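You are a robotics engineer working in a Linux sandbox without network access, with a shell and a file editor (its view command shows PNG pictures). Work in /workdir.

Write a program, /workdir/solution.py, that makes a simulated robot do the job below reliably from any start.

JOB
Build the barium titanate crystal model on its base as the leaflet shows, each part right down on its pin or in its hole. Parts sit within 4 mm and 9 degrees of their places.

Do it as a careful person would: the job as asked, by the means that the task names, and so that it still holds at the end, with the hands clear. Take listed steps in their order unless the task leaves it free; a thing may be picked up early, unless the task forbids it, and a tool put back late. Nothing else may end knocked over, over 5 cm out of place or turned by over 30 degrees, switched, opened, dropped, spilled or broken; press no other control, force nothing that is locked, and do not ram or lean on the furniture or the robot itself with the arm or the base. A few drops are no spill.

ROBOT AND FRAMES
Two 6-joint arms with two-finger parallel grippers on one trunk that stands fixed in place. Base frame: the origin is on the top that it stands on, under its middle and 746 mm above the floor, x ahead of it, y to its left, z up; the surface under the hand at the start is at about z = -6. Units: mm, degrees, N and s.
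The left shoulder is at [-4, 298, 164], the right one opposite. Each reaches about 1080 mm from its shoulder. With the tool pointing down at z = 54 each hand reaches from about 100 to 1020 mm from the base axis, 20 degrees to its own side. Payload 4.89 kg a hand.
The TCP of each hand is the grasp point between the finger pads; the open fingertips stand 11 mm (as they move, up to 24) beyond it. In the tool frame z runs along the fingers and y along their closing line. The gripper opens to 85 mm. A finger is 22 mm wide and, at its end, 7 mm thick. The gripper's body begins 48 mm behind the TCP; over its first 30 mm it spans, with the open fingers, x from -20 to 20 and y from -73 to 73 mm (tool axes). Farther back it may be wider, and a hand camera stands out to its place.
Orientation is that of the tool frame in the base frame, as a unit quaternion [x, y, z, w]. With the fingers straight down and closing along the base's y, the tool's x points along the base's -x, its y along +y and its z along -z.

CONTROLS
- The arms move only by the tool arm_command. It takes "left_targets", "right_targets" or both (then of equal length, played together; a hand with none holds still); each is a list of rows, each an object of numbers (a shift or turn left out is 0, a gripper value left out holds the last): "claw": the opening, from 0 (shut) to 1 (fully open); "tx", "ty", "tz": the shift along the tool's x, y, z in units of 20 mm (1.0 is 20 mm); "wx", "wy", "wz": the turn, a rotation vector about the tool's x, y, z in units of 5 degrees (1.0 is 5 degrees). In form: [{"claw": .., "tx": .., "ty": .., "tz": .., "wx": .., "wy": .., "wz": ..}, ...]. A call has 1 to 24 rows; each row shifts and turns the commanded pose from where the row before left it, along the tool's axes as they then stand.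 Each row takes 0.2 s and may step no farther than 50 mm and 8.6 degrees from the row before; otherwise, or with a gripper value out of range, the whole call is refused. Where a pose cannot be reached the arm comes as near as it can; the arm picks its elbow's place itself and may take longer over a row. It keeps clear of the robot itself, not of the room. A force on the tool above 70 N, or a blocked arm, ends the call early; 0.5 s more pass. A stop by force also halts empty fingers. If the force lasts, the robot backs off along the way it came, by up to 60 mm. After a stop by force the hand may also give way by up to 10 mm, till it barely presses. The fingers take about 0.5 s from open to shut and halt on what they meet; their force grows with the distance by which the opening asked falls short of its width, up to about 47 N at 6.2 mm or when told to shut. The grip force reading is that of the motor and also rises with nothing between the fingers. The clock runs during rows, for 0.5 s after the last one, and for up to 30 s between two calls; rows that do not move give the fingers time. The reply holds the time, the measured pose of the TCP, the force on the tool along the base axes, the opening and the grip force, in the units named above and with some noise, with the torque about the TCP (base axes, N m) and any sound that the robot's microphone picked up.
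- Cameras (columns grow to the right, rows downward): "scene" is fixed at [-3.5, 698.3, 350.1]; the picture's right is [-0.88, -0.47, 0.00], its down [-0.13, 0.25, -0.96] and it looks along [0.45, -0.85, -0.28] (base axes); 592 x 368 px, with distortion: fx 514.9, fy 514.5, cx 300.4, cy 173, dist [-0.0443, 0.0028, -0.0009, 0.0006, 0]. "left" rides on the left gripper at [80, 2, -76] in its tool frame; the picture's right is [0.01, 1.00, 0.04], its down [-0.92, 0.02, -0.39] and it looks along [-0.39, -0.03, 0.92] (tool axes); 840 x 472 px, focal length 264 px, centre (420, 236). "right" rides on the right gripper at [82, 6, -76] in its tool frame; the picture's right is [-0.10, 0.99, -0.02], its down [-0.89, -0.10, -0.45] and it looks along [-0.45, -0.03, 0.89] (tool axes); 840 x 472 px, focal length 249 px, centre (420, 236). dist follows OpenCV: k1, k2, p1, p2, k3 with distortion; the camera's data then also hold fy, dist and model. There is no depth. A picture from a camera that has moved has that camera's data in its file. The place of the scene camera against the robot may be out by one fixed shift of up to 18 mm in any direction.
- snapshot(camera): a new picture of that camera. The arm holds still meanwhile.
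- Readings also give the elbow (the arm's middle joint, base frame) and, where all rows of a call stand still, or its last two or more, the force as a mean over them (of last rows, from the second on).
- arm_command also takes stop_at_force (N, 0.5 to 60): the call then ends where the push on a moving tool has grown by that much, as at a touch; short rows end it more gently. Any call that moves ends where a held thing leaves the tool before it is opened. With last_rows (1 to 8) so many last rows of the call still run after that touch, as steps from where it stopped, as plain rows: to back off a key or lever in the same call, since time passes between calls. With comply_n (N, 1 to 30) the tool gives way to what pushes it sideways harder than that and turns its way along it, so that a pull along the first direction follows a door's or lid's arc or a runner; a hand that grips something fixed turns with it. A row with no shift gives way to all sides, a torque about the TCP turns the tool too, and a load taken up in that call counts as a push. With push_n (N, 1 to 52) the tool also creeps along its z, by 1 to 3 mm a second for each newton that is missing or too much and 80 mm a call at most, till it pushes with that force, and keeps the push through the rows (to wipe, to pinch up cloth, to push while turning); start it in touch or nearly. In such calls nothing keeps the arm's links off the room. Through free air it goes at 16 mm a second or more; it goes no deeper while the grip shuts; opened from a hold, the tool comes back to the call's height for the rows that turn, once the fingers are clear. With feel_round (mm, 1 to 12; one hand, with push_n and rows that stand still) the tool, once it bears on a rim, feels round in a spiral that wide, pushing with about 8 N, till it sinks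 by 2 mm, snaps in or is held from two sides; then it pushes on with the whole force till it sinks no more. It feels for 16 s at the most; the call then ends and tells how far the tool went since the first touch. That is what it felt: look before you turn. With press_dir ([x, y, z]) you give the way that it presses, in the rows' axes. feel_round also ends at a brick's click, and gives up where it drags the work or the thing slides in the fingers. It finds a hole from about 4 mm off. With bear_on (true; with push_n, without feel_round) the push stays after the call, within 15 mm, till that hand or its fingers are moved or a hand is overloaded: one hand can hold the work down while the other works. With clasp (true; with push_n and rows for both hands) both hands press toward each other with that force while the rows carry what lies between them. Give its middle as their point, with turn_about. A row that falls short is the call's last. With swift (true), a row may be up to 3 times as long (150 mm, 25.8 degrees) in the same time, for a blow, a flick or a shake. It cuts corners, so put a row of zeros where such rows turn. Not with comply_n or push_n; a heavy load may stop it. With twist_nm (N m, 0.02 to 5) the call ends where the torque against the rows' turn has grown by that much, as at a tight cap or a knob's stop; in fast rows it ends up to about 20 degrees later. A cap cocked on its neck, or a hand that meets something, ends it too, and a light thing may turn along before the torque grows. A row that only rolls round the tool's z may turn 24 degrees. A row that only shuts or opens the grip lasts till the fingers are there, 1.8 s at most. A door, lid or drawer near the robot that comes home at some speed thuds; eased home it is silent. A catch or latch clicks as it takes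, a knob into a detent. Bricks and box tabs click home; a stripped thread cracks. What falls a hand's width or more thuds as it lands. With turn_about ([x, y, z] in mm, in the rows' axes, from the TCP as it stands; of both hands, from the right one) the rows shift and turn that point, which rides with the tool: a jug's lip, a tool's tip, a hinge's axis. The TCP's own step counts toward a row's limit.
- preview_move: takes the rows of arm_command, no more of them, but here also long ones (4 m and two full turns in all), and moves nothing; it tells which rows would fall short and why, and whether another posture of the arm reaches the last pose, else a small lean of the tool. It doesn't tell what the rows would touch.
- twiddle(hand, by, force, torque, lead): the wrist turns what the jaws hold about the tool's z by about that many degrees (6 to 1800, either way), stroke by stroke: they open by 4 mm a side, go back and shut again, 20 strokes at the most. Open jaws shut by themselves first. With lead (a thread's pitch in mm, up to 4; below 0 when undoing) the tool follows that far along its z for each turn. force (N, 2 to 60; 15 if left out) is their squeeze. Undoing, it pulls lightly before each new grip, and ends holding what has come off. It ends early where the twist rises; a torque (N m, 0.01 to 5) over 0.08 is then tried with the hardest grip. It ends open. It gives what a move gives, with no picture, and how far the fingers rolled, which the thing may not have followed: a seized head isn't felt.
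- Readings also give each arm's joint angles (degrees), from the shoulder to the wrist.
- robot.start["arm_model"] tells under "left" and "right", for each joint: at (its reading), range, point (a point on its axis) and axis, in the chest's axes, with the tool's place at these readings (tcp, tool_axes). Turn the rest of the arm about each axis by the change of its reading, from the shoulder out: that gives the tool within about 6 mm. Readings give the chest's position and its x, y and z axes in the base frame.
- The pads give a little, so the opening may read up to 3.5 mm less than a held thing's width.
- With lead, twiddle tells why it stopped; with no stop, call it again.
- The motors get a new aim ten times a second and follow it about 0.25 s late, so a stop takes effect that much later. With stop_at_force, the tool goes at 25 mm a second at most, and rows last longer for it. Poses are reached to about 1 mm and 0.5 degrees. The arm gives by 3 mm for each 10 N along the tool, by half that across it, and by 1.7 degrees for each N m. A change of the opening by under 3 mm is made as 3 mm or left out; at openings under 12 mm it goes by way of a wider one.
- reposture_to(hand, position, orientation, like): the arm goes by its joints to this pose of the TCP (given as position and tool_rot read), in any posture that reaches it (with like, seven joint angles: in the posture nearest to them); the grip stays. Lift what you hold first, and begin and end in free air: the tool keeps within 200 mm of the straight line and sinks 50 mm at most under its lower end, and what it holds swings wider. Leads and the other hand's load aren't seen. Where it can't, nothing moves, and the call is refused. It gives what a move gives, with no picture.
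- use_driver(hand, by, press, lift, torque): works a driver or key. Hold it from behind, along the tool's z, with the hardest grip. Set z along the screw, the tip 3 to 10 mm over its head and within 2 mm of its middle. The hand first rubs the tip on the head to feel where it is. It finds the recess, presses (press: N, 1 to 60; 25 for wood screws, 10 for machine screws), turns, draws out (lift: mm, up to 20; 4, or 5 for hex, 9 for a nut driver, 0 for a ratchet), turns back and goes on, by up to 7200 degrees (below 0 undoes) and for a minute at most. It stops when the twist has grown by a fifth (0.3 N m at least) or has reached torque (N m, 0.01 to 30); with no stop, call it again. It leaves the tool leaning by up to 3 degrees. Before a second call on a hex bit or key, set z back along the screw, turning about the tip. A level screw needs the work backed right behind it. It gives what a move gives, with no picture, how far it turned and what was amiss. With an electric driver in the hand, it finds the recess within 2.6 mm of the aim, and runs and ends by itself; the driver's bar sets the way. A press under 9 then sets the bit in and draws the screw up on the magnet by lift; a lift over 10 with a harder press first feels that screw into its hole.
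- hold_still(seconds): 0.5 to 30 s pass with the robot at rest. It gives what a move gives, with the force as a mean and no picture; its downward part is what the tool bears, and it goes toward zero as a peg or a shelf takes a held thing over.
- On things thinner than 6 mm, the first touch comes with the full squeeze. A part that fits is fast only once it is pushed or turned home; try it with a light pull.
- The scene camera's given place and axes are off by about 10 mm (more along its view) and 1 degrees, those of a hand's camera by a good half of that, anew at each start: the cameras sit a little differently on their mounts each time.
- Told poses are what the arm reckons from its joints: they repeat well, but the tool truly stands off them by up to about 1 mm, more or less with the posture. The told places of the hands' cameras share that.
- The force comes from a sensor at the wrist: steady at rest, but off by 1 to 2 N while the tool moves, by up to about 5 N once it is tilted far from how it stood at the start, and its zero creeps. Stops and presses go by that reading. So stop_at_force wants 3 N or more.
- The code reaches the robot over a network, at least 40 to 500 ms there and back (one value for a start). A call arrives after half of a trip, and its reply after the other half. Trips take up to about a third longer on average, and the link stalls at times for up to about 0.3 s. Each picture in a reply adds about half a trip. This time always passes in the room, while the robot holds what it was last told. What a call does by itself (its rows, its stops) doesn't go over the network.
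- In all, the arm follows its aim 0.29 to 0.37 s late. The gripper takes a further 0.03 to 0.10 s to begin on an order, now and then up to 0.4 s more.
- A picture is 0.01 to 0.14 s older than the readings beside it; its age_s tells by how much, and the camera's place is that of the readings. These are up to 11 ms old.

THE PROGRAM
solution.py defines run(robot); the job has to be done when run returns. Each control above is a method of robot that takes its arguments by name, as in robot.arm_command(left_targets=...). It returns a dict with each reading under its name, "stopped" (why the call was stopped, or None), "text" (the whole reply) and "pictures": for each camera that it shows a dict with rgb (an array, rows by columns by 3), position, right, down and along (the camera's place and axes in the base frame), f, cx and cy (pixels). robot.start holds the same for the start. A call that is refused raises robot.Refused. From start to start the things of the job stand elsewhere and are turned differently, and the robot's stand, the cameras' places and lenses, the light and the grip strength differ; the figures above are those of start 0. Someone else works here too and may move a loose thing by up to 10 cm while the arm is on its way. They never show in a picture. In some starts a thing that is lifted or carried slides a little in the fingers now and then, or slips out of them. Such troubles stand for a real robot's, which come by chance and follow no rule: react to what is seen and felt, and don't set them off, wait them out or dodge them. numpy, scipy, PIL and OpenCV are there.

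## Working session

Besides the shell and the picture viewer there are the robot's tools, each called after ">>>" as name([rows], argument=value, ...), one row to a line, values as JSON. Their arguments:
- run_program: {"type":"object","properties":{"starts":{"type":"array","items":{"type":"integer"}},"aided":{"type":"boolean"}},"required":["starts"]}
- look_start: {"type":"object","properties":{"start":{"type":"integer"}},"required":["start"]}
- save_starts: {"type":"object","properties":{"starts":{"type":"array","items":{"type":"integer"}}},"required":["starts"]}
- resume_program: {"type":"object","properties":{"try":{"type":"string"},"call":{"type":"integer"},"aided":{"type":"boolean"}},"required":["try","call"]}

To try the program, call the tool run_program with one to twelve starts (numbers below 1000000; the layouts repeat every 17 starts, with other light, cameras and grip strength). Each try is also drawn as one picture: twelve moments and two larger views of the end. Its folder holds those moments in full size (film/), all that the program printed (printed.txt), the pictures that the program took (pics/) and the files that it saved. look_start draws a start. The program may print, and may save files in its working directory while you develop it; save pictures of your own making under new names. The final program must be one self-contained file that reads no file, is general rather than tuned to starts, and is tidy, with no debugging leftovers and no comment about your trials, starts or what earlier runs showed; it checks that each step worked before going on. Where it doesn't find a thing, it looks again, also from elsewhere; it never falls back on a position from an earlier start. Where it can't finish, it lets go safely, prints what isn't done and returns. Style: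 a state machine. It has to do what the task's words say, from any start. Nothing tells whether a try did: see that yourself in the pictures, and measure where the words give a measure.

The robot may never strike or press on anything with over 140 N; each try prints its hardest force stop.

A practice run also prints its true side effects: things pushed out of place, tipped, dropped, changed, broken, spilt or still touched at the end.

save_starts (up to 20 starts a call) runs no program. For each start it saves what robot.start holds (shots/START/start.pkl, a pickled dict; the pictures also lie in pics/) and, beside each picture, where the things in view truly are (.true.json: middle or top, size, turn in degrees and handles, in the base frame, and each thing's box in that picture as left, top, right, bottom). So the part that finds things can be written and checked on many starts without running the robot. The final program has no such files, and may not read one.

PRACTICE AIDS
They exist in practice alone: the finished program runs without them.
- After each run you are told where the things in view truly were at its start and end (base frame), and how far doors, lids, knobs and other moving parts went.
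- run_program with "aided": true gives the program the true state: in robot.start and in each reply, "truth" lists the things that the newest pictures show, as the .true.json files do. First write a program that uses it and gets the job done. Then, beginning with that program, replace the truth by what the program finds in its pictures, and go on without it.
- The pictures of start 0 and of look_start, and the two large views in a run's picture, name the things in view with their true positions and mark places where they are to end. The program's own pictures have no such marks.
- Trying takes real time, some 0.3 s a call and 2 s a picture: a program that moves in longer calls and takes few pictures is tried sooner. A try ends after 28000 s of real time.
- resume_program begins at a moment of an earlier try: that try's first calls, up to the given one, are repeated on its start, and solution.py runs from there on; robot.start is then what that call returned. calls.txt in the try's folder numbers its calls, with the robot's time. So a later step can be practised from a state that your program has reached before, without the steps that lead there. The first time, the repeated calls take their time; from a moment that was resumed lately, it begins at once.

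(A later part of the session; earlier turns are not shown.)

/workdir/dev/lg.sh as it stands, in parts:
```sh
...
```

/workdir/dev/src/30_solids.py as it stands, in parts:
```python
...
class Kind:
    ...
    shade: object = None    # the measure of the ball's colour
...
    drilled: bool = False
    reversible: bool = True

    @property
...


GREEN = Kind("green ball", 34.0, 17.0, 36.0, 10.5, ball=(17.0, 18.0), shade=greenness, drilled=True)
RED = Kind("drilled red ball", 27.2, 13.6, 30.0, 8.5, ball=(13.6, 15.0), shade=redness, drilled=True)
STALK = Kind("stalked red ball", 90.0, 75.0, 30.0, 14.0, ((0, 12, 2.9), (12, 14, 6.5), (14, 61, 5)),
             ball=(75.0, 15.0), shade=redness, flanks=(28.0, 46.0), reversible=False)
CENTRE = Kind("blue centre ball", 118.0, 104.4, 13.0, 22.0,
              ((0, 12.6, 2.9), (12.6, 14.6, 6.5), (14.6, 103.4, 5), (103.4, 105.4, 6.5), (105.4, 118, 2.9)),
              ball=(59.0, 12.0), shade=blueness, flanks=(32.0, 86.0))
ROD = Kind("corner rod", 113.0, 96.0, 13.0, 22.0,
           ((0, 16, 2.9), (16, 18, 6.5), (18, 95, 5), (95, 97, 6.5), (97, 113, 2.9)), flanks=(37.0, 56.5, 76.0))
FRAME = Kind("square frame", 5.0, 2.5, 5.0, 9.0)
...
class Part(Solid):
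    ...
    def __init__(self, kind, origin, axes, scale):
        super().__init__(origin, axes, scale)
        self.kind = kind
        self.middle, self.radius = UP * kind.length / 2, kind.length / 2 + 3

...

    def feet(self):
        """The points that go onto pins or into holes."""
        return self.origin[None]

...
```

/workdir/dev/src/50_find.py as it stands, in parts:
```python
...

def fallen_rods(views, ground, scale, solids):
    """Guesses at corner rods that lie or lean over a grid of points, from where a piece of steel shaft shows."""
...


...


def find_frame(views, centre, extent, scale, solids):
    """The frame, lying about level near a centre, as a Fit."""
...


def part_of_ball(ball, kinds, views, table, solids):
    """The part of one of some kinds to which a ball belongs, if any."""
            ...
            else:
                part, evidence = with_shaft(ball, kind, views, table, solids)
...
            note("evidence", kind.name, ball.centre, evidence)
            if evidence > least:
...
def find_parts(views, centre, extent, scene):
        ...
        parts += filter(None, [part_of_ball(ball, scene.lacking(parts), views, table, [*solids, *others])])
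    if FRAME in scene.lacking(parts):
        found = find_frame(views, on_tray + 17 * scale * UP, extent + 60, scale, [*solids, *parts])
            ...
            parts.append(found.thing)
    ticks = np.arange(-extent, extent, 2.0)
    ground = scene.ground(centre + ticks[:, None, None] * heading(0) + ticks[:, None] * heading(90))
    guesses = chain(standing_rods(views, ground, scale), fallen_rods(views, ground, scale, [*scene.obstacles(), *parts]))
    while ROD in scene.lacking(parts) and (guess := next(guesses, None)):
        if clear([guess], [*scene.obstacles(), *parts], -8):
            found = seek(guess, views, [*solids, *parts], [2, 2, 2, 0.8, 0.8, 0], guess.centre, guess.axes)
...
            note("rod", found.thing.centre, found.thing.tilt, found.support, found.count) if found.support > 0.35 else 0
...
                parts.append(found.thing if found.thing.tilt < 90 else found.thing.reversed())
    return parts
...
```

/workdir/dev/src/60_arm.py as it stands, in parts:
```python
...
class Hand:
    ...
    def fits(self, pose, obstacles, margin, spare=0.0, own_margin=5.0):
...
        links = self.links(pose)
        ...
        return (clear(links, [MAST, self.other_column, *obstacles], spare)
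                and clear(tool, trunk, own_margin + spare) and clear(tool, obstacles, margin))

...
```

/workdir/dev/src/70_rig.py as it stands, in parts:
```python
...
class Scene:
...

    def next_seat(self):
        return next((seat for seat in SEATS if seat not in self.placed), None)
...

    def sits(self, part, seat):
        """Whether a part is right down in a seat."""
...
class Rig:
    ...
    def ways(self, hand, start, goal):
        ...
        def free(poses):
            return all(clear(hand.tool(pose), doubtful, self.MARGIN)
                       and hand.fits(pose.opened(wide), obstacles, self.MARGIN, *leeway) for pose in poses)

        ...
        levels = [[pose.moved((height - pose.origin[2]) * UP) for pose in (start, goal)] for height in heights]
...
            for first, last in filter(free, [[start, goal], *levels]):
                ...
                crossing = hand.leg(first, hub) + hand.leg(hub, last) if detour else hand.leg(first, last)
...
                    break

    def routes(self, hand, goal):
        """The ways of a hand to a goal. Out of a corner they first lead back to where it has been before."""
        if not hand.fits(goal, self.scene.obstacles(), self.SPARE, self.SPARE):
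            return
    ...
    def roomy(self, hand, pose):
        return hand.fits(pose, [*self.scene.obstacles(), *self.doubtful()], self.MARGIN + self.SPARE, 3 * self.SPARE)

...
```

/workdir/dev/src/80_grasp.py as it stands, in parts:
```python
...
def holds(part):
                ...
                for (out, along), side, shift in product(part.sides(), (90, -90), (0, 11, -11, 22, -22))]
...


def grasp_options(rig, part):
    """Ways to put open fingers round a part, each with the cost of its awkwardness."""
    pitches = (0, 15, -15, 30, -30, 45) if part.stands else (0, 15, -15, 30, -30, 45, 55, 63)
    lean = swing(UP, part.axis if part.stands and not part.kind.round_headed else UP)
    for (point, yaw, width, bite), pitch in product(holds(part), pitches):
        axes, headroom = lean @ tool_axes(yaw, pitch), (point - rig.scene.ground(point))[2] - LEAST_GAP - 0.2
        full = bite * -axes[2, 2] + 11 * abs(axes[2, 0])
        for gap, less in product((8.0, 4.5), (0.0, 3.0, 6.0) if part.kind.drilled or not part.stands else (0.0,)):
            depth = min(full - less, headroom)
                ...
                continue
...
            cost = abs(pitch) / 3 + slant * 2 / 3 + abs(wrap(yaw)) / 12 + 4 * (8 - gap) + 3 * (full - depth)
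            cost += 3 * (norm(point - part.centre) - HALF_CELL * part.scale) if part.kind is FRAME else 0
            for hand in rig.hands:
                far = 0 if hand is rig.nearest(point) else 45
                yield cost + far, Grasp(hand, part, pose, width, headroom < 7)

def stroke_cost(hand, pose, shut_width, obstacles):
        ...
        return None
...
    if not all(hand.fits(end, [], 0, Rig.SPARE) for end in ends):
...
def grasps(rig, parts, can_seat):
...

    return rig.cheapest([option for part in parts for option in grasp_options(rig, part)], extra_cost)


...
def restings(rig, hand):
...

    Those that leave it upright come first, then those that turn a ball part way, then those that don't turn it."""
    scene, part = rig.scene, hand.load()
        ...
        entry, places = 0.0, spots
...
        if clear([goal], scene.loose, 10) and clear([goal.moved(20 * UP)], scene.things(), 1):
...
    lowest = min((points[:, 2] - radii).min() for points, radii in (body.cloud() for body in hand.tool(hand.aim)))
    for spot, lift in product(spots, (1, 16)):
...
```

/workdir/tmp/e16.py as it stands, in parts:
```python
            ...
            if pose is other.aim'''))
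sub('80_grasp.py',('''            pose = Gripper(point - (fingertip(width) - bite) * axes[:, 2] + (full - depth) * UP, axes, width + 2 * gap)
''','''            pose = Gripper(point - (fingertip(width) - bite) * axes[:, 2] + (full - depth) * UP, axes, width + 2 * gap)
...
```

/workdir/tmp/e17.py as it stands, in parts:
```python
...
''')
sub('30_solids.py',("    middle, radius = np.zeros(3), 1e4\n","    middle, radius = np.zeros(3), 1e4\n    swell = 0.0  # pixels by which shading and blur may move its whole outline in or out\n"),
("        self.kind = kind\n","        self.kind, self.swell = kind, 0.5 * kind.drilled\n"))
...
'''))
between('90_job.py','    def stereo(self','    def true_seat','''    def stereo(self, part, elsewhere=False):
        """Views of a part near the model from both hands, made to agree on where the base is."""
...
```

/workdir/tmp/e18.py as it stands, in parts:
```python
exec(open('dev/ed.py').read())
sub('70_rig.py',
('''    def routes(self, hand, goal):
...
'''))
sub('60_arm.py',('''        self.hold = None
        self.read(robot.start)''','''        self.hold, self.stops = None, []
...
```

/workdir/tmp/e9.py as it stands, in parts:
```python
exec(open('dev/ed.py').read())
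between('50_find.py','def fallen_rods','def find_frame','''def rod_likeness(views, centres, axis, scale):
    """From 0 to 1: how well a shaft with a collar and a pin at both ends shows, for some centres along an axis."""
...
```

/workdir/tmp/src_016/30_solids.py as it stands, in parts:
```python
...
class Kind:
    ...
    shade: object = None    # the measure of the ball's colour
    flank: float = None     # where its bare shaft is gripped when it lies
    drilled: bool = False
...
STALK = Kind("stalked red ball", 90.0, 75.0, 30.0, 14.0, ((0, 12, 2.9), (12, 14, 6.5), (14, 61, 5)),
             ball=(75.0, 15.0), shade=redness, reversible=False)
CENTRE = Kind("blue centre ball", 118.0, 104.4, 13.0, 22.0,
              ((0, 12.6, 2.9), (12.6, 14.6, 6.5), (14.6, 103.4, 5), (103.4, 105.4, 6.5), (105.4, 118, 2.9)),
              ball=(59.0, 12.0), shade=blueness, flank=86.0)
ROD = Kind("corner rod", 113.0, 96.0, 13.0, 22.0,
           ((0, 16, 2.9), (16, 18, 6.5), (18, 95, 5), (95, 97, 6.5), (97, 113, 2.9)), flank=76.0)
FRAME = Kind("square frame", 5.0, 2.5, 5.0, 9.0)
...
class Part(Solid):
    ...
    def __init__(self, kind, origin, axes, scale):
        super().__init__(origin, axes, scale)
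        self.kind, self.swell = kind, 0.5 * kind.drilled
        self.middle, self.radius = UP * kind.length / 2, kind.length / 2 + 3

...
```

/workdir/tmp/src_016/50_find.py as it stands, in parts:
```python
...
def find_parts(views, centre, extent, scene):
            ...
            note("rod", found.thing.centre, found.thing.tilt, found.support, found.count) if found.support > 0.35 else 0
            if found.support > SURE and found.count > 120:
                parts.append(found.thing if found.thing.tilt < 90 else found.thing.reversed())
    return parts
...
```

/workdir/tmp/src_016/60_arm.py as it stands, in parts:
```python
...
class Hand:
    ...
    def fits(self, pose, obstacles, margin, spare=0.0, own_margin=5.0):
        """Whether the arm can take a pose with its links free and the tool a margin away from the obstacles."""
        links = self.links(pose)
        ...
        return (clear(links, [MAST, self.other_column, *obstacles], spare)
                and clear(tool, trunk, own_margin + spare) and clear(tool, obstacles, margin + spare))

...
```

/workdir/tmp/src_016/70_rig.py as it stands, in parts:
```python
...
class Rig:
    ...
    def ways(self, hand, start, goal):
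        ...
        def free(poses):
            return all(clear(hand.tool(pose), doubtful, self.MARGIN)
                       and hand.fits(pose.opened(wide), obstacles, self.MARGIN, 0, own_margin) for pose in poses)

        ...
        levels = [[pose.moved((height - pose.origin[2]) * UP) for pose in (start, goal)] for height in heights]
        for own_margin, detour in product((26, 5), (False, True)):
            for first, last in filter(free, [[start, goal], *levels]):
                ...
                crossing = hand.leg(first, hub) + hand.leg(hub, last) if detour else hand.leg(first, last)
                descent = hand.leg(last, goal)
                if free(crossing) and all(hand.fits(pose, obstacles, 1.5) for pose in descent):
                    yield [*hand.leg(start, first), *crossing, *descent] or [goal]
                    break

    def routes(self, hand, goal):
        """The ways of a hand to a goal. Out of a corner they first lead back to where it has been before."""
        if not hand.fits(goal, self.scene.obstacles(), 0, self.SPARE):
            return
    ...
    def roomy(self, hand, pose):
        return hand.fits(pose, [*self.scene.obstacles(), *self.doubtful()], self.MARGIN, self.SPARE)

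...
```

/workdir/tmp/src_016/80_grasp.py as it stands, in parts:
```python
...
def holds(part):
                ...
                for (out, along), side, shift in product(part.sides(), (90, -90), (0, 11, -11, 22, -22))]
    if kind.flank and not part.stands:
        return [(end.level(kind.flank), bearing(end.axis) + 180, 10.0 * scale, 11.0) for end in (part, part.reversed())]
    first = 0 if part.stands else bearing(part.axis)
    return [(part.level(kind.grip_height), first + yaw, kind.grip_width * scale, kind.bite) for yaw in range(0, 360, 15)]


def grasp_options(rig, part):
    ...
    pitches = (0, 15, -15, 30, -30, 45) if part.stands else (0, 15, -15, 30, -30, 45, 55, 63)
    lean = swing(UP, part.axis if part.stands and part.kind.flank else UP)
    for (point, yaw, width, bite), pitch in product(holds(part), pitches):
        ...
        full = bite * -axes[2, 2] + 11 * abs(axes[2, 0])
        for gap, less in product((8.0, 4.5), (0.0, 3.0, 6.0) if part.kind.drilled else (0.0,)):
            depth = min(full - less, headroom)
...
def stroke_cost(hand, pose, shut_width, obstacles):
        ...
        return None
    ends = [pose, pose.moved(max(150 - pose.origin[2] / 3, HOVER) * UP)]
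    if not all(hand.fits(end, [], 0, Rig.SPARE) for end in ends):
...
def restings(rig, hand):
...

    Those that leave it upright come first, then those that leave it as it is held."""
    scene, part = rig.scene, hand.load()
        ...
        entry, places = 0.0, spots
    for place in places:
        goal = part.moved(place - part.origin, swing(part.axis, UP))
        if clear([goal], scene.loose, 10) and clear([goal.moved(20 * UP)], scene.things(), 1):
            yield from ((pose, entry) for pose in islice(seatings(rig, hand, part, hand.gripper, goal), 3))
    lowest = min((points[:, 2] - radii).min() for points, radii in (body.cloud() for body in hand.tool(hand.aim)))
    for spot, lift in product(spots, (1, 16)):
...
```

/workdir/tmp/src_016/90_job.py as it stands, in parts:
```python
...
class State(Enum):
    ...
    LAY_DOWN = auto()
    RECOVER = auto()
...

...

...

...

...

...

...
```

```bash
cd /workdir && cat > tmp/e19.py <<'E'
exec(open('dev/ed.py').read())
sub('60_arm.py',
('''        """Whether the arm can take a pose with its links free and the tool a margin away from the obstacles."""''',
 '''        """Whether the arm can take a pose with room to spare for its links, and the tool a margin from obstacles."""'''),
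("clear(tool, obstacles, margin + spare))","clear(tool, obstacles, margin))"))
sub('70_rig.py',
("self.MARGIN, 0, own_margin) for pose in poses)","self.MARGIN, *leeway) for pose in poses)"),
("for own_margin, detour in product((26, 5), (False, True)):","for leeway, detour in product(((8, 18), (0, 26), (0, 5)), (False, True)):"),
('''                descent = hand.leg(last, goal)
                if free(crossing) and all(hand.fits(pose, obstacles, 1.5) for pose in descent):
                    yield [*hand.leg(start, first), *crossing, *descent] or [goal]
''','''                ascent, descent = hand.leg(start, first), hand.leg(last, goal)
                if (free(crossing) and all(hand.fits(pose, obstacles, 1.5) for pose in descent)
                        and all(hand.fits(pose, obstacles, -20, -3) for pose in ascent)):
                    yield [*ascent, *crossing, *descent] or [goal]
'''),
("hand.fits(goal, self.scene.obstacles(), 0, self.SPARE)","hand.fits(goal, self.scene.obstacles(), self.SPARE, self.SPARE)"),
("*self.doubtful()], self.MARGIN, self.SPARE)","*self.doubtful()], self.MARGIN + self.SPARE, 3 * self.SPARE)"))
sub('80_grasp.py',
("ends = [pose, pose.moved(max(150 - pose.origin[2] / 3, HOVER) * UP)]","ends = [pose.moved(share * max(150 - pose.origin[2] / 3, HOVER) * UP) for share in (0, 0.5, 1)]"),
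('''    if kind.flank and not part.stands:
        return [(end.level(kind.flank), bearing(end.axis) + 180, 10.0 * scale, 11.0) for end in (part, part.reversed())]
    first = 0 if part.stands else bearing(part.axis)
    return [(part.level(kind.grip_height), first + yaw, kind.grip_width * scale, kind.bite) for yaw in range(0, 360, 15)]
''','''    head, first = part.level(kind.grip_height), 0 if part.stands else bearing(part.axis)
    by_head = [(head, first + yaw, kind.grip_width * scale, kind.bite) for yaw in range(0, 360, 15)]
    if part.stands:
        return by_head
    by_flank = [(part.level(height), first + yaw, 10.0 * scale, 11.0) for height in kind.flanks for yaw in (0, 180)]
    return by_flank + (by_head if kind.round_headed else [])
'''),
("part.axis if part.stands and part.kind.flank else UP","part.axis if part.stands and not part.kind.round_headed else UP"),
("(0.0, 3.0, 6.0) if part.kind.drilled else (0.0,)","(0.0, 3.0, 6.0) if part.kind.drilled or not part.stands else (0.0,)"),
('''            slant = angle_between(head_up(part, pose).axis, -pose.axis)
''','''            slant = angle_between(head_up(part, pose).axis, -pose.axis) + 30 * abs(part.axis @ axes[:, 1])
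'''),
('''    for place in places:
        goal = part.moved(place - part.origin, swing(part.axis, UP))
        if clear([goal], scene.loose, 10) and clear([goal.moved(20 * UP)], scene.things(), 1):
            yield from ((pose, entry) for pose in islice(seatings(rig, hand, part, hand.gripper, goal), 3))
''','''    for left_over, place in product((0, 0.3, 0.6) if part.kind.drilled else (0,), places):
        held = part.moved(0, turn(left_over * rotvec_of(swing(part.axis, UP))), part.centre)
        goal = held.moved(place - held.origin, swing(held.axis, UP))
        if clear([goal], scene.loose, 10) and clear([goal.moved(20 * UP)], scene.things(), 1):
            yield from ((pose, entry) for pose in islice(seatings(rig, hand, held, hand.gripper, goal), 3))
'''),
("Those that leave it upright come first, then those that leave it as it is held.","Those that leave it upright come first, then those that turn a ball part way, then those that don't turn it."))
sub('30_solids.py',
("    flank: float = None     # where its bare shaft is gripped when it lies","    flanks: tuple = ()      # where its bare shaft can be gripped when it lies"),
('''    reversible: bool = True
''','''    reversible: bool = True

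    @property
    def round_headed(self):
        return bool(self.ball) and self.ball[0] == self.grip_height
'''),
("shade=redness, reversible=False","shade=redness, flanks=(28.0, 46.0), reversible=False"),
("flank=86.0","flanks=(32.0, 86.0)"),("flank=76.0","flanks=(37.0, 56.5, 76.0)"),
('''        self.kind, self.swell = kind, 0.5 * kind.drilled
''','''        self.kind = kind
'''),
('''    def feet(self):
        """The points that go onto''','''    @property
    def swell(self):
        """A ball's rim is shaded, and the sides of a lying shaft mirror the ground."""
        return 0.5 if self.kind.drilled or not self.stands else 0.0

    def feet(self):
        """The points that go onto'''))
sub('50_find.py',
('''def find_frame(''','''def grounded(rod, scene):
    """A fallen rod, with each collar that is about at the ground put right on it."""
    collars = np.array([rod.level(17), rod.level(96)])
    rests = scene.ground(collars) + 6.5 * rod.scale * UP
    rests = np.where(collars[:, 2:] < rests[:, 2:] + 3, rests, collars)
    return rod.moved(rests[0] - collars[0], swing(rod.axis, rests[1] - rests[0]), collars[0])


def find_frame('''),
('''        if clear([guess], [*scene.obstacles(), *parts], -8):
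            found = seek(guess, views, [*solids, *parts], [2, 2, 2, 0.8, 0.8, 0], guess.centre, guess.axes)
''','''        if clear([guess], [*scene.obstacles(), *parts], -8):
            found = seek(guess, views, [*solids, *parts], [2, 2, 2, 0.8, 0.8, 0], guess.centre, guess.axes)
            if not guess.stands:
                found = seek(grounded(found.thing, scene), views, [*solids, *parts], [2, 2, 0, 0, 0, 1], guess.centre)
'''),
("if found.support > SURE and found.count > 120:\n                parts","if found.support > SURE and found.count > 120 and clear([found.thing], [*scene.loose, *parts], -5):\n                parts"),
('''                part, evidence = with_shaft(ball, kind, views, table, solids)
''','''                part, evidence = with_shaft(ball, kind, views, table, solids)
                evidence += 0.2 if kind is CENTRE else 0.0
'''))
E
python tmp/e19.py; python dev/build.py; python dev/rv.py 017_start145 78 91 | cut -c1-150; python dev/rv.py 017_start149 73 76 | cut -c1-150; dev/lg.sh 017_start142 266 290 SURVEY
```

```text
2099 lines
   fallen 0.49 0.44 0.43 0.38 0.33 0.30 0.26 0.26
   rod [ 436.61 -261.51    4.96] 85.73 0.63 490
78 [ 391.15 -261.69   15.74] [] 9s
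   fallen 0.62 0.47 0.35 0.32 0.31 0.29 0.28 0.26
   rod [ 468.16 -250.08    2.32] 90.00 0.64 510
91 [ 330.07 -333.65    5.72] [] 9s
   fallen 0.22 0.20 0.20 0.20 0.16 0.15 0.15 0.14
73 [450.58  66.52  13.79] ['corner rod'] 7s
   fallen 0.41 0.40 0.27 0.23 0.23 0.21 0.19 0.18
   rod [515.69  80.64   0.17] 90.00 0.58 445
76 [396.6    4.91  13.79] [] 7s
[268] == SURVEY 9 #61 cpu 87
[280] == SURVEY 9 #62 cpu 108
```

```bash
cd /workdir && cat > tmp/e20.py <<'E'
exec(open('dev/ed.py').read())
sub('80_grasp.py',
('''                far = 0 if hand is rig.nearest(point) else 45
                yield cost + far, Grasp''','''                far = 0 if hand is rig.nearest(point) else 45
                yield cost + far + can_wait, Grasp'''),
('''    for (point, yaw, width, bite), pitch in product(holds(part), pitches):
''','''    can_wait = 200 if part.stands and clearance_of(part.origin, rig.scene.trays) < 15 else 0
    for (point, yaw, width, bite), pitch in product(holds(part), pitches):
'''),
('''    """Ways to put open fingers round a part, each with the cost of its awkwardness."""''','''    """Ways to put open fingers round a part, each with a cost: its awkwardness, and that fallen parts go first."""'''))
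E
python tmp/e20.py; cat > dev/t24.py <<'E'
import sys; A=sys.argv[1:]; sys.argv=['x']
exec(open('dev/fake.py').read())
_DEV['out']=open('/dev/null','w')
r=Fake(); b=r.b=Builder(r); b.scene.__dict__.update(loads(open(f'tmp/scene{A[0]}.pkl','rb').read()).__dict__); sc=b.scene
N=int(A[1]); sc.placed={s:sc.seated(s) for s in SEATS[:N]}; b.seat=SEATS[N]; k=sc.base.scale; kind=b.seat.kind
for x in range(130,-131,-26):
    row=''
    for y in range(0,-235,-26):
        g=sc.ground(sc.base.at([x,y,0])); p=Part(kind,g,np.eye(3),k); p=p.moved(UP*1.2,turn([20,20,0]),p.centre)
        sc.loose=[]
        if not clear([p],sc.obstacles(),-1): row+=' #'; continue
        sc.loose=[p]
        row+=' .' if next(grasps(b.rig,[p],lambda *a:True),None) else ' X'
    print('%4d'%x,row,flush=True)
E
(timeout 560 python dev/t24.py 10 18 > tmp/f1.txt 2>&1 & timeout 560 python dev/t24.py 10 10 > tmp/f2.txt 2>&1; wait); paste tmp/f1.txt tmp/f2.txt;  dev/lg.sh 017_start145 0 330 'left the tool|CARRY' | grep -B1 'left the'
```

```text
 130  X X # # # # # # # #	 130  X X X # # # # # # #
 104  # # # # # . . . . .	 104  # # # # # . . . . .
  78  # X # # # . . . . .	  78  # X # # # . . . . .
  52  # # # # # . . # # #	  52  # X # # # . . # # #
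  26  # X # X # . # . . .	  26  # X X X # . . . . .
   0  # # # # # . # . # #	   0  # # # # # . # . # #
 -26  # X # X # . # . . .	 -26  # X X X # . # . . .
 -52  # # # # # . # . . .	 -52  # X # # # . # . . .
 -78  # X # # # . # . # .	 -78  # X # # # . # . # .
-104  # # # # # . # . . .	-104  # # # # # . # . . .
-130  . . . . . . # . . .	-130  . . . . . . # . . .
[150] == CARRY 4 #29 cpu 49
[154] left 24 t 221.70 [ 276.76 -196.62 79.18] F [ 0.1 -0.3 1.3] w 0.00 stopped in row 23 (left hand): the held thing left the tool
```

```bash
cd /workdir && cat > tmp/e21.py <<'E'
exec(open('dev/ed.py').read())
sub('70_rig.py',
('''    def next_seat(self):''','''    def fallen(self, part):
        return not part.stands or clearance_of(part.origin, self.trays) > 15

    def strays(self, *apart):
        """The loose parts that lie in or against the model, apart from some."""
        return [part for part in self.loose if part not in apart and self.fallen(part)
                and abs(self.base.local(part.centre)[:2]).max() < HALF_BASE + 45]

    def next_seat(self):'''))
sub('80_grasp.py',
("can_wait = 200 if part.stands and clearance_of(part.origin, rig.scene.trays) < 15 else 0","can_wait = 0 if rig.scene.fallen(part) else 200"),
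('''    return rig.cheapest([option for part in parts for option in grasp_options(rig, part)], extra_cost)
''','''    def uncovered(part):
        return clear([part.moved(height * UP) for height in range(20, 150, 5)], rig.scene.things(part), -4)

    return rig.cheapest([option for part in filter(uncovered, parts) for option in grasp_options(rig, part)], extra_cost)
'''))
sub('90_job.py',
("    RECOVER = auto()\n","    UNDO = auto()\n    RECOVER = auto()\n"),
('''        """Whether a part so gripped can go straight to its seat. A ball that has rolled is first set upright."""
        goal = self.scene.seated(self.seat)
        return (part.stands or not part.kind.drilled) and any(seatings(self.rig, hand, part, pose, goal))
''','''        """Whether a part so gripped can go straight to the next seat. A ball that has rolled is first set upright."""
        return (part.kind is self.seat.kind and (part.stands or not part.kind.drilled) and not self.scene.strays(part)
                and any(seatings(self.rig, hand, part, pose, self.scene.seated(self.seat))))
'''),
('''        """Choose a part for the next seat, go over it and make sure that all is still as it was."""''',
 '''        """Choose a stray part or one for the next seat, go over it and make sure that all is still as it was."""'''),
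("        parts = [part for part in scene.loose if part.kind is self.seat.kind]\n","        parts = scene.strays() or [part for part in scene.loose if part.kind is self.seat.kind]\n"),
('''        else:
            scene.loose = [part for part in scene.loose if part not in parts or part.stands]
''','''        else:
            if self.boxed_in():
                return State.UNDO
            scene.loose = [part for part in scene.loose if part not in parts or part.stands]
'''),
('''    def grasp(self):''','''    def boxed_in(self):
        """Whether it is the model that keeps the hands from a stray part, and no step is being undone yet."""
        scene, bare = self.scene, copy(self.rig)
        bare.scene = copy(scene)
        bare.scene.placed = {}
        return (bool(scene.placed) and not any(scene.sits(part, self.seat) for part in scene.loose)
                and any(grasps(bare, scene.strays(), self.can_seat)))

    def undo(self):
        """Give up the last step, so that its part is taken off the model again."""
        self.scene.unseat(max(self.scene.placed, key=SEATS.index))
        return State.APPROACH

    def grasp(self):'''),
('''        self.attempts = 0
        self.check_hold()
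''','''        self.attempts = 0 if self.can_seat(hand, hand.load(), hand.gripper) else self.ATTEMPTS
        self.check_hold()
'''),
("        return State.CARRY if self.can_seat(hand, hand.load(), hand.gripper) else State.LAY_DOWN\n","        return State.LAY_DOWN if self.attempts else State.CARRY\n"),
('raise Setback(f"the {self.seat.kind.name} is not in the fingers")','raise Setback(f"the {self.plan.part.kind.name} is not in the fingers")'),
("            scene.loose.append(scene.placed.pop(seat))\n            self.search","            scene.unseat(seat)\n            self.search"),
("            scene.loose.append(scene.placed.pop(seat))\n        self.insp","            scene.unseat(seat)\n        self.insp"),
("self.attempts < 4 else","self.attempts < self.ATTEMPTS else"),
("    PATIENCE, TOUCH, PUSH, STANDOFF = 14, 5.0, 9.0, 20.0\n","    PATIENCE, ATTEMPTS = 14, 4\n    TOUCH, PUSH, STANDOFF = 5.0, 9.0, 20.0\n"),
('''3, stop_at_force=self.TOUCH)
        self.scene.loose.append(hand.load())
        self.search(hand.load().centre)
        self.let_go()
        self.setbacks += 1
''','''3, stop_at_force=self.TOUCH)
            self.setbacks += 1
        self.setbacks += not self.scene.strays()
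        self.scene.loose.append(hand.load())
        self.search(hand.load().centre)
        self.let_go()
'''))
sub('70_rig.py',('''    def sits(self, part, seat):''','''    def unseat(self, seat):
        self.loose.append(self.placed.pop(seat))

    def sits(self, part, seat):'''))
E
python tmp/e21.py; python dev/build.py
cat > dev/t25.py <<'E'
import sys; A=sys.argv[1:]; sys.argv=['x']
exec(open('dev/fake.py').read())
N=int(A[1]); done=[]
old=Builder.approach
def app(s):
    sc=s.scene
    if len(sc.placed)==N and not done:
        done.append(1); kind=SEATS[N].kind; p=[p for p in sc.loose if p.kind is kind][0]; sc.loose.remove(p)
        if kind.drilled: q=p.moved(sc.base.at([28,-28,0])-p.origin)
        else: q=p.moved(sc.base.at([28,-10,6.5])-p.centre,sc.base.axes@turn([90,0,0]),p.centre)
        sc.loose.append(q)
    return old(s)
Builder.approach=app
dry(int(A[0]))
E
(timeout 570 python dev/t25.py 10 17 > tmp/f1.txt 2>&1 & timeout 570 python dev/t25.py 6 13 > tmp/f2.txt 2>&1; wait); cat tmp/f1.txt tmp/f2.txt; for s in 10 6; do grep -E '==|!!' tmp/fake$s.txt | grep -E 'UNDO|LAY|RELEASE|!!' | awk '{printf "%s%s ", substr($3,1,1),$4}'; echo; done
```

```text
2132 lines
v4 v4 v4 v4 v4 v4 v4 v4 v4 v4 v4 v4 v4 v4 The model is built.
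10 sim 1259 calls 492 cpu 525
v4 v4 v4 v4 v4 v4 v4 v4 v4 The model is built.
6 sim 989 calls 385 cpu 210
R0 R1 R2 R3 R4 R5 R6 R7 R8 R9 R10 R11 R12 R13 R14 R15 R16 U17 L16 U16 L15 U15 L14 U14 L13 U13 L12 U12 L11 U11 L10 U10 L9 U9 L8 U8 L7 U7 L6 L6 R6 R7 R8 R9 R10 R11 R12 R13 R14 R15 R16 R17 R18 R19 
R0 R1 R2 R3 R4 R5 R6 R7 R8 R9 R10 R11 R12 U13 L12 U12 L11 U11 L10 U10 L9 U9 L8 U8 L7 L7 R7 R8 R9 R10 R11 R12 R13 R14 R15 R16 R17 R18 R19 
```

```bash
cd /workdir && cat > tmp/e22.py <<'E'
exec(open('dev/ed.py').read())
between('50_find.py','def fallen_rods(','def grounded(','''def steel_pieces(views, ground, heights, radius, solids):
    """Straight pieces of steel that show at some heights over a grid of points, the clearest first."""
    points = (ground.reshape(-1, 1, 3) + np.array(heights)[:, None] * UP).reshape(-1, 3)
    points = points[np.mean([steeliness(view.colours(points)) for view in views], 0) > 0.45]
    scores = np.max([flanks(views, points, axis, radius) for axis in directions(np.arange(0, 180, 15), 0)], 0)
    points = points[np.argsort(-scores)[:2000]]
    points = points[np.min([solid.distance(points) for solid in solids], 0) > radius / 2]
    axes = directions(np.arange(0, 180, 3), np.arange(-52, 53, 4))[:, None]
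    while len(points):
        line = points[0] + np.arange(-30, 31, 10)[:, None] * axes
        axis = axes[flanks(views, line, axes, radius).mean(1).argmax(), 0]
        piece = Part(replace(ROD, shafts=((-30, 30, radius),)), points[0], upright(axis), 1.0)
        yield fit(piece, views, [], [2, 2, 0, 3, 3, 0], axes=piece.axes, reaches=(3, 2)).thing
        points = points[norm(points - points[0]) > 12]


def fallen_rods(views, ground, scale, solids):
    """Guesses at corner rods that lie or lean over a grid of points."""
    guesses = []
    for piece in islice(steel_pieces(views, ground, (6, 11, 16, 21, 27, 34, 42), 5 * scale, solids), 40):
        centres = piece.at(np.arange(-40, 41)[:, None] * UP)
        scores = rod_likeness(views, centres, piece.axis, scale)
        origin = centres[scores.argmax()] - ROD.length / 2 * scale * piece.axis
        guesses.append((scores.max(), Part(ROD, origin, piece.axes, scale)))
    note("fallen", *(f"{score:.2f}" for score, _ in sorted(guesses, key=lambda each: -each[0])[:8]))
    yield from (rod for score, rod in sorted(guesses, key=lambda guess: -guess[0]) if score > 0.32)


def fallen_frames(views, ground, scale, solids):
    """Guesses at the frame, lying anyhow over a grid of points: a piece of a bar, and two more that start from it."""
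    guesses, slides, rolls = [], np.arange(-110, 110, 1.5), heading(np.arange(0, 360, 1.5))
    for piece in islice(steel_pieces(views, ground, np.arange(2.5, 135, 4), 3 * scale, solids), 40):
        corners, outs = piece.at(scale * slides[:, None] * UP), (rolls @ piece.axes.T)[:, None, None]
        bars = flanks(views, corners[:, None] + scale * np.arange(14, 75, 10)[:, None] * outs, outs, 3 * scale).mean(2)
        apart = int(2 * HALF_CELL / 1.5)
        scores = (bars[:, apart:] + 0.05) * (bars[:, :-apart] + 0.05)
        roll, slide = np.unravel_index(scores.argmax(), scores.shape)
        out = outs[roll, 0, 0]
        normal = np.cross(out, piece.axis) * np.sign(np.cross(out, piece.axis)[2])
        origin = corners[slide] + scale * (HALF_CELL * (out + piece.axis) - FRAME.length / 2 * normal)
        guesses.append((scores.max(), Frame(origin, np.stack([out, np.cross(normal, out), normal], 1), scale)))
    note("frames", *(f"{score:.2f}" for score, _ in sorted(guesses, key=lambda each: -each[0])[:8]))
    yield from (frame for _, frame in sorted(guesses, key=lambda guess: -guess[0])[:8])


''')
between('50_find.py','def find_frame(','def part_of_ball(','''def level_frame(views, centre, extent, scale):
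    """A guess at the frame, lying about level near a centre."""
    step = 2.0
    cells = flat_grid((76, 76), step / scale)
    steel = Frame(np.zeros(3), np.eye(3), 1.0).distance(np.dstack([cells, np.full(cells.shape[:2], 2.0)])) < 0
    template = cv2.GaussianBlur(steel.astype(np.float32), (0, 0), 0.8)
    template -= cv2.GaussianBlur(template, (0, 0), 3.0)
    _, place, yaw, _ = match_flat(views, centre, extent, step, np.arange(-45, 45, 2.5), whiteness, [template])
    return Frame(place - UP * FRAME.length * scale, turn(yaw * UP), scale)


''')
between('50_find.py','    if FRAME in scene.lacking(parts):','    guesses = chain(standing','''    ticks = np.arange(-extent, extent, 2.0)
    ground = scene.ground(centre + ticks[:, None, None] * heading(0) + ticks[:, None] * heading(90))
    if FRAME in scene.lacking(parts):
        for guess in chain([level_frame(views, on_tray + 17 * scale * UP, extent + 60, scale)],
                           fallen_frames(views, ground[::2, ::2], scale, [*scene.obstacles(), *parts])):
            found = seek(guess, views, [*solids, *parts], [2, 2, 2, 1, 1, 1.5])
            note("frame", found.thing.origin, found.thing.tilt, found.support, found.count)
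            if found.support > SURE and found.count > 300 and clear([found.thing], [scene.base], -8):
                parts.append(found.thing)
                break
''')
sub('80_grasp.py',("part.axis if part.stands and not part.kind.round_headed else UP","part.axis if part.kind is FRAME or (part.stands and not part.kind.round_headed) else UP"))
E
python tmp/e22.py; python dev/build.py;  python dev/rv.py 016_start151 98 99 97 | cut -c1-150; python dev/rv.py 017_start145 91 | cut -c1-150
```

```text
2157 lines
   frame [375.54 173.71  14.78] 0.83 0.17 862
   frames 0.58 0.51 0.44 0.43 0.43 0.42 0.42 0.39
   frame [278.74   4.19  -1.28] 44.93 0.50 334
   frame [293.1    6.76   1.8 ] 44.98 0.50 352
   frame [307.01 -22.2  -25.26] 44.63 0.56 198
   frame [298.16  -9.9  -13.69] 44.66 0.62 297
   frame [295.91  -6.46 -10.25] 44.57 0.55 278
   frame [296.43 -14.5  -17.95] 44.34 0.63 259
   frame [289.45   1.82  -2.51] 44.44 0.53 309
   frame [288.55  -7.88 -12.47] 44.69 0.62 285
98 [347.05 189.96  -0.08] ['square frame'] 27s
   frame [ 258.28 -275.71   13.81] 1.40 0.08 911
   frames 0.27 0.26 0.24 0.22 0.19 0.16 0.15 0.15
   frame [ 487.11 -238.82   49.57] 60.84 0.49 791
99 [ 267.31 -342.49   -0.08] [] 27s
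   frame [ 320.05 -114.36    9.23] 1.17 0.23 438
   frames 0.16 0.16 0.15 0.14 0.13 0.13 0.12 0.12
   frame [ 485.11 -237.23   49.27] 63.12 0.42 685
   frame [ 433.39 -108.89   48.33] 54.93 0.46 712
   frame [ 490.84 -131.35  -54.38] 57.21 0.36 748
   frame [ 488.89 -236.83   58.53] 57.52 0.40 634
   frame [ 492.69 -191.89   47.5 ] 59.95 0.36 749
   frame [ 496.42 -190.39   55.71] 54.85 0.35 719
   frame [406.24 -96.74  77.69] 82.89 0.32 640
   frame [462.74   5.1   11.47] 57.22 0.39 682
97 [294.47 -83.72  10.77] ['square frame'] 27s
   fallen 0.44 0.35 0.33 0.32 0.29 0.28 0.27 0.27
   rod [ 468.21 -250.26    2.32] 90.00 0.64 510
91 [ 330.07 -333.65    5.72] [] 9s
```

```bash
cd /workdir && cat > dev/t23.py <<'E'
exec(open('dev/util.py').read())
note=lambda *a:0
R=Replay('runs/016_start151'); vs=R.views(97); b=R.state(98); sc=b.scene; k=sc.base.scale
def ray(v,u,w):
    c=(v.project(sc.base.at(90*UP))*2).astype(int); px=(np.array([c[0]+330-u,c[1]+260-w])-.5)/2-.5
    return unit(np.r_[px-v.middle,v.focal]@v.axes)
P=[]
for a,c in zip(((230,195),(434,155),(399,342),(195,438)),((267,341),(313,30),(566,73),(581,385))):
    r0,r1=ray(vs[0],*a),ray(vs[1],*c); t=np.linalg.lstsq(np.c_[r0,-r1],vs[1].eye-vs[0].eye,rcond=None)[0]; P.append(vs[0].eye+t[0]*r0)
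P=np.array(P); print(P-sc.base.origin)
x=unit(P[1]-P[0]+P[2]-P[3]); z=unit(np.cross(x,P[3]-P[0]+P[2]-P[1])); z*=np.sign(z[2])
f=seek(Frame(P.mean(0)-2.5*z,np.stack([x,np.cross(z,x),z],1),k),vs,sc.things(),[2,2,2,1,1,1.5]); print(f.thing.origin,f.thing.tilt,f.support,f.count)
pickle.dump((f.thing.origin,f.thing.axes),open('tmp/frame151.pkl','wb'))
f=f.thing
for out,along in f.sides():
    p=f.centre+k*(60*out+np.arange(-45,46,15)[:,None]*along)
    print(flanks(vs,p,along,3*k), np.mean([steeliness(v.colours(p)) for v in vs],0))
ticks=np.arange(-190,190,4.); ground=sc.ground(sc.base.origin+ticks[:,None,None]*heading(0)+ticks[:,None]*heading(90))
points=(ground.reshape(-1,1,3)+np.arange(2.5,135,4)[:,None]*UP).reshape(-1,3)
points = points[np.mean([steeliness(view.colours(points)) for view in vs], 0) > 0.45]
S=np.array([flanks(vs, points, axis, 3*k) for axis in directions(np.arange(0, 180, 15), 0)]); scores=S.max(0)
o=np.argsort(-scores)[:6000]; p=points[o]; print(len(points),scores[o][[0,100,1000,2000,5999]])
p=p[np.min([s.distance(p) for s in sc.obstacles()],0)>1.5]; print(len(p),np.flatnonzero(f.distance(p)<0)[:20]); print((p[:300:20]-sc.base.origin).round().tolist())
E
python dev/t23.py
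```

```text
[[  25.82   41.04   81.15]
 [   6.59  -47.74    7.91]
 [-106.07  -21.02    4.86]
 [ -89.28   69.05   79.11]]
[254.56 -71.91  52.08] 40.0002945110104 0.633423180592992 742
[0.74 0.11 0.   0.28 0.25 0.45 0.04] [1.   0.88 0.75 0.78 1.   1.   0.67]
[0.39 0.24 0.25 0.35 0.34 0.46 0.49] [0.75 0.75 1.   1.   0.95 1.   1.  ]
[0.58 0.49 0.49 0.74 0.47 0.46 0.49] [0.75 0.75 1.   1.   1.   1.   1.  ]
[0.52 0.39 0.62 0.32 0.   0.03 0.5 ] [1.   1.   1.   0.75 0.75 0.75 0.91]
148218 [0.99 0.63 0.44 0.39 0.32]
5721 [   0   33   75  145  270  450  453  616  674  691 1270 1326 1330 1374 1392 1461 1528 2059 2236 2312]
[[-98.0, -22.0, 2.0], [162.0, -138.0, -2.0], [186.0, 166.0, 2.0], [86.0, 18.0, 130.0], [54.0, 54.0, 90.0], [94.0, -50.0, 114.0], [170.0, -134.0, 98.0], [134.0, -118.0, 86.0], [178.0, 26.0, 2.0], [130.0, -118.0, 86.0], [150.0, 74.0, 38.0], [174.0, -138.0, 98.0], [122.0, 146.0, 99.0], [-14.0, 50.0, 74.0], [178.0, 174.0, 10.0]]
```

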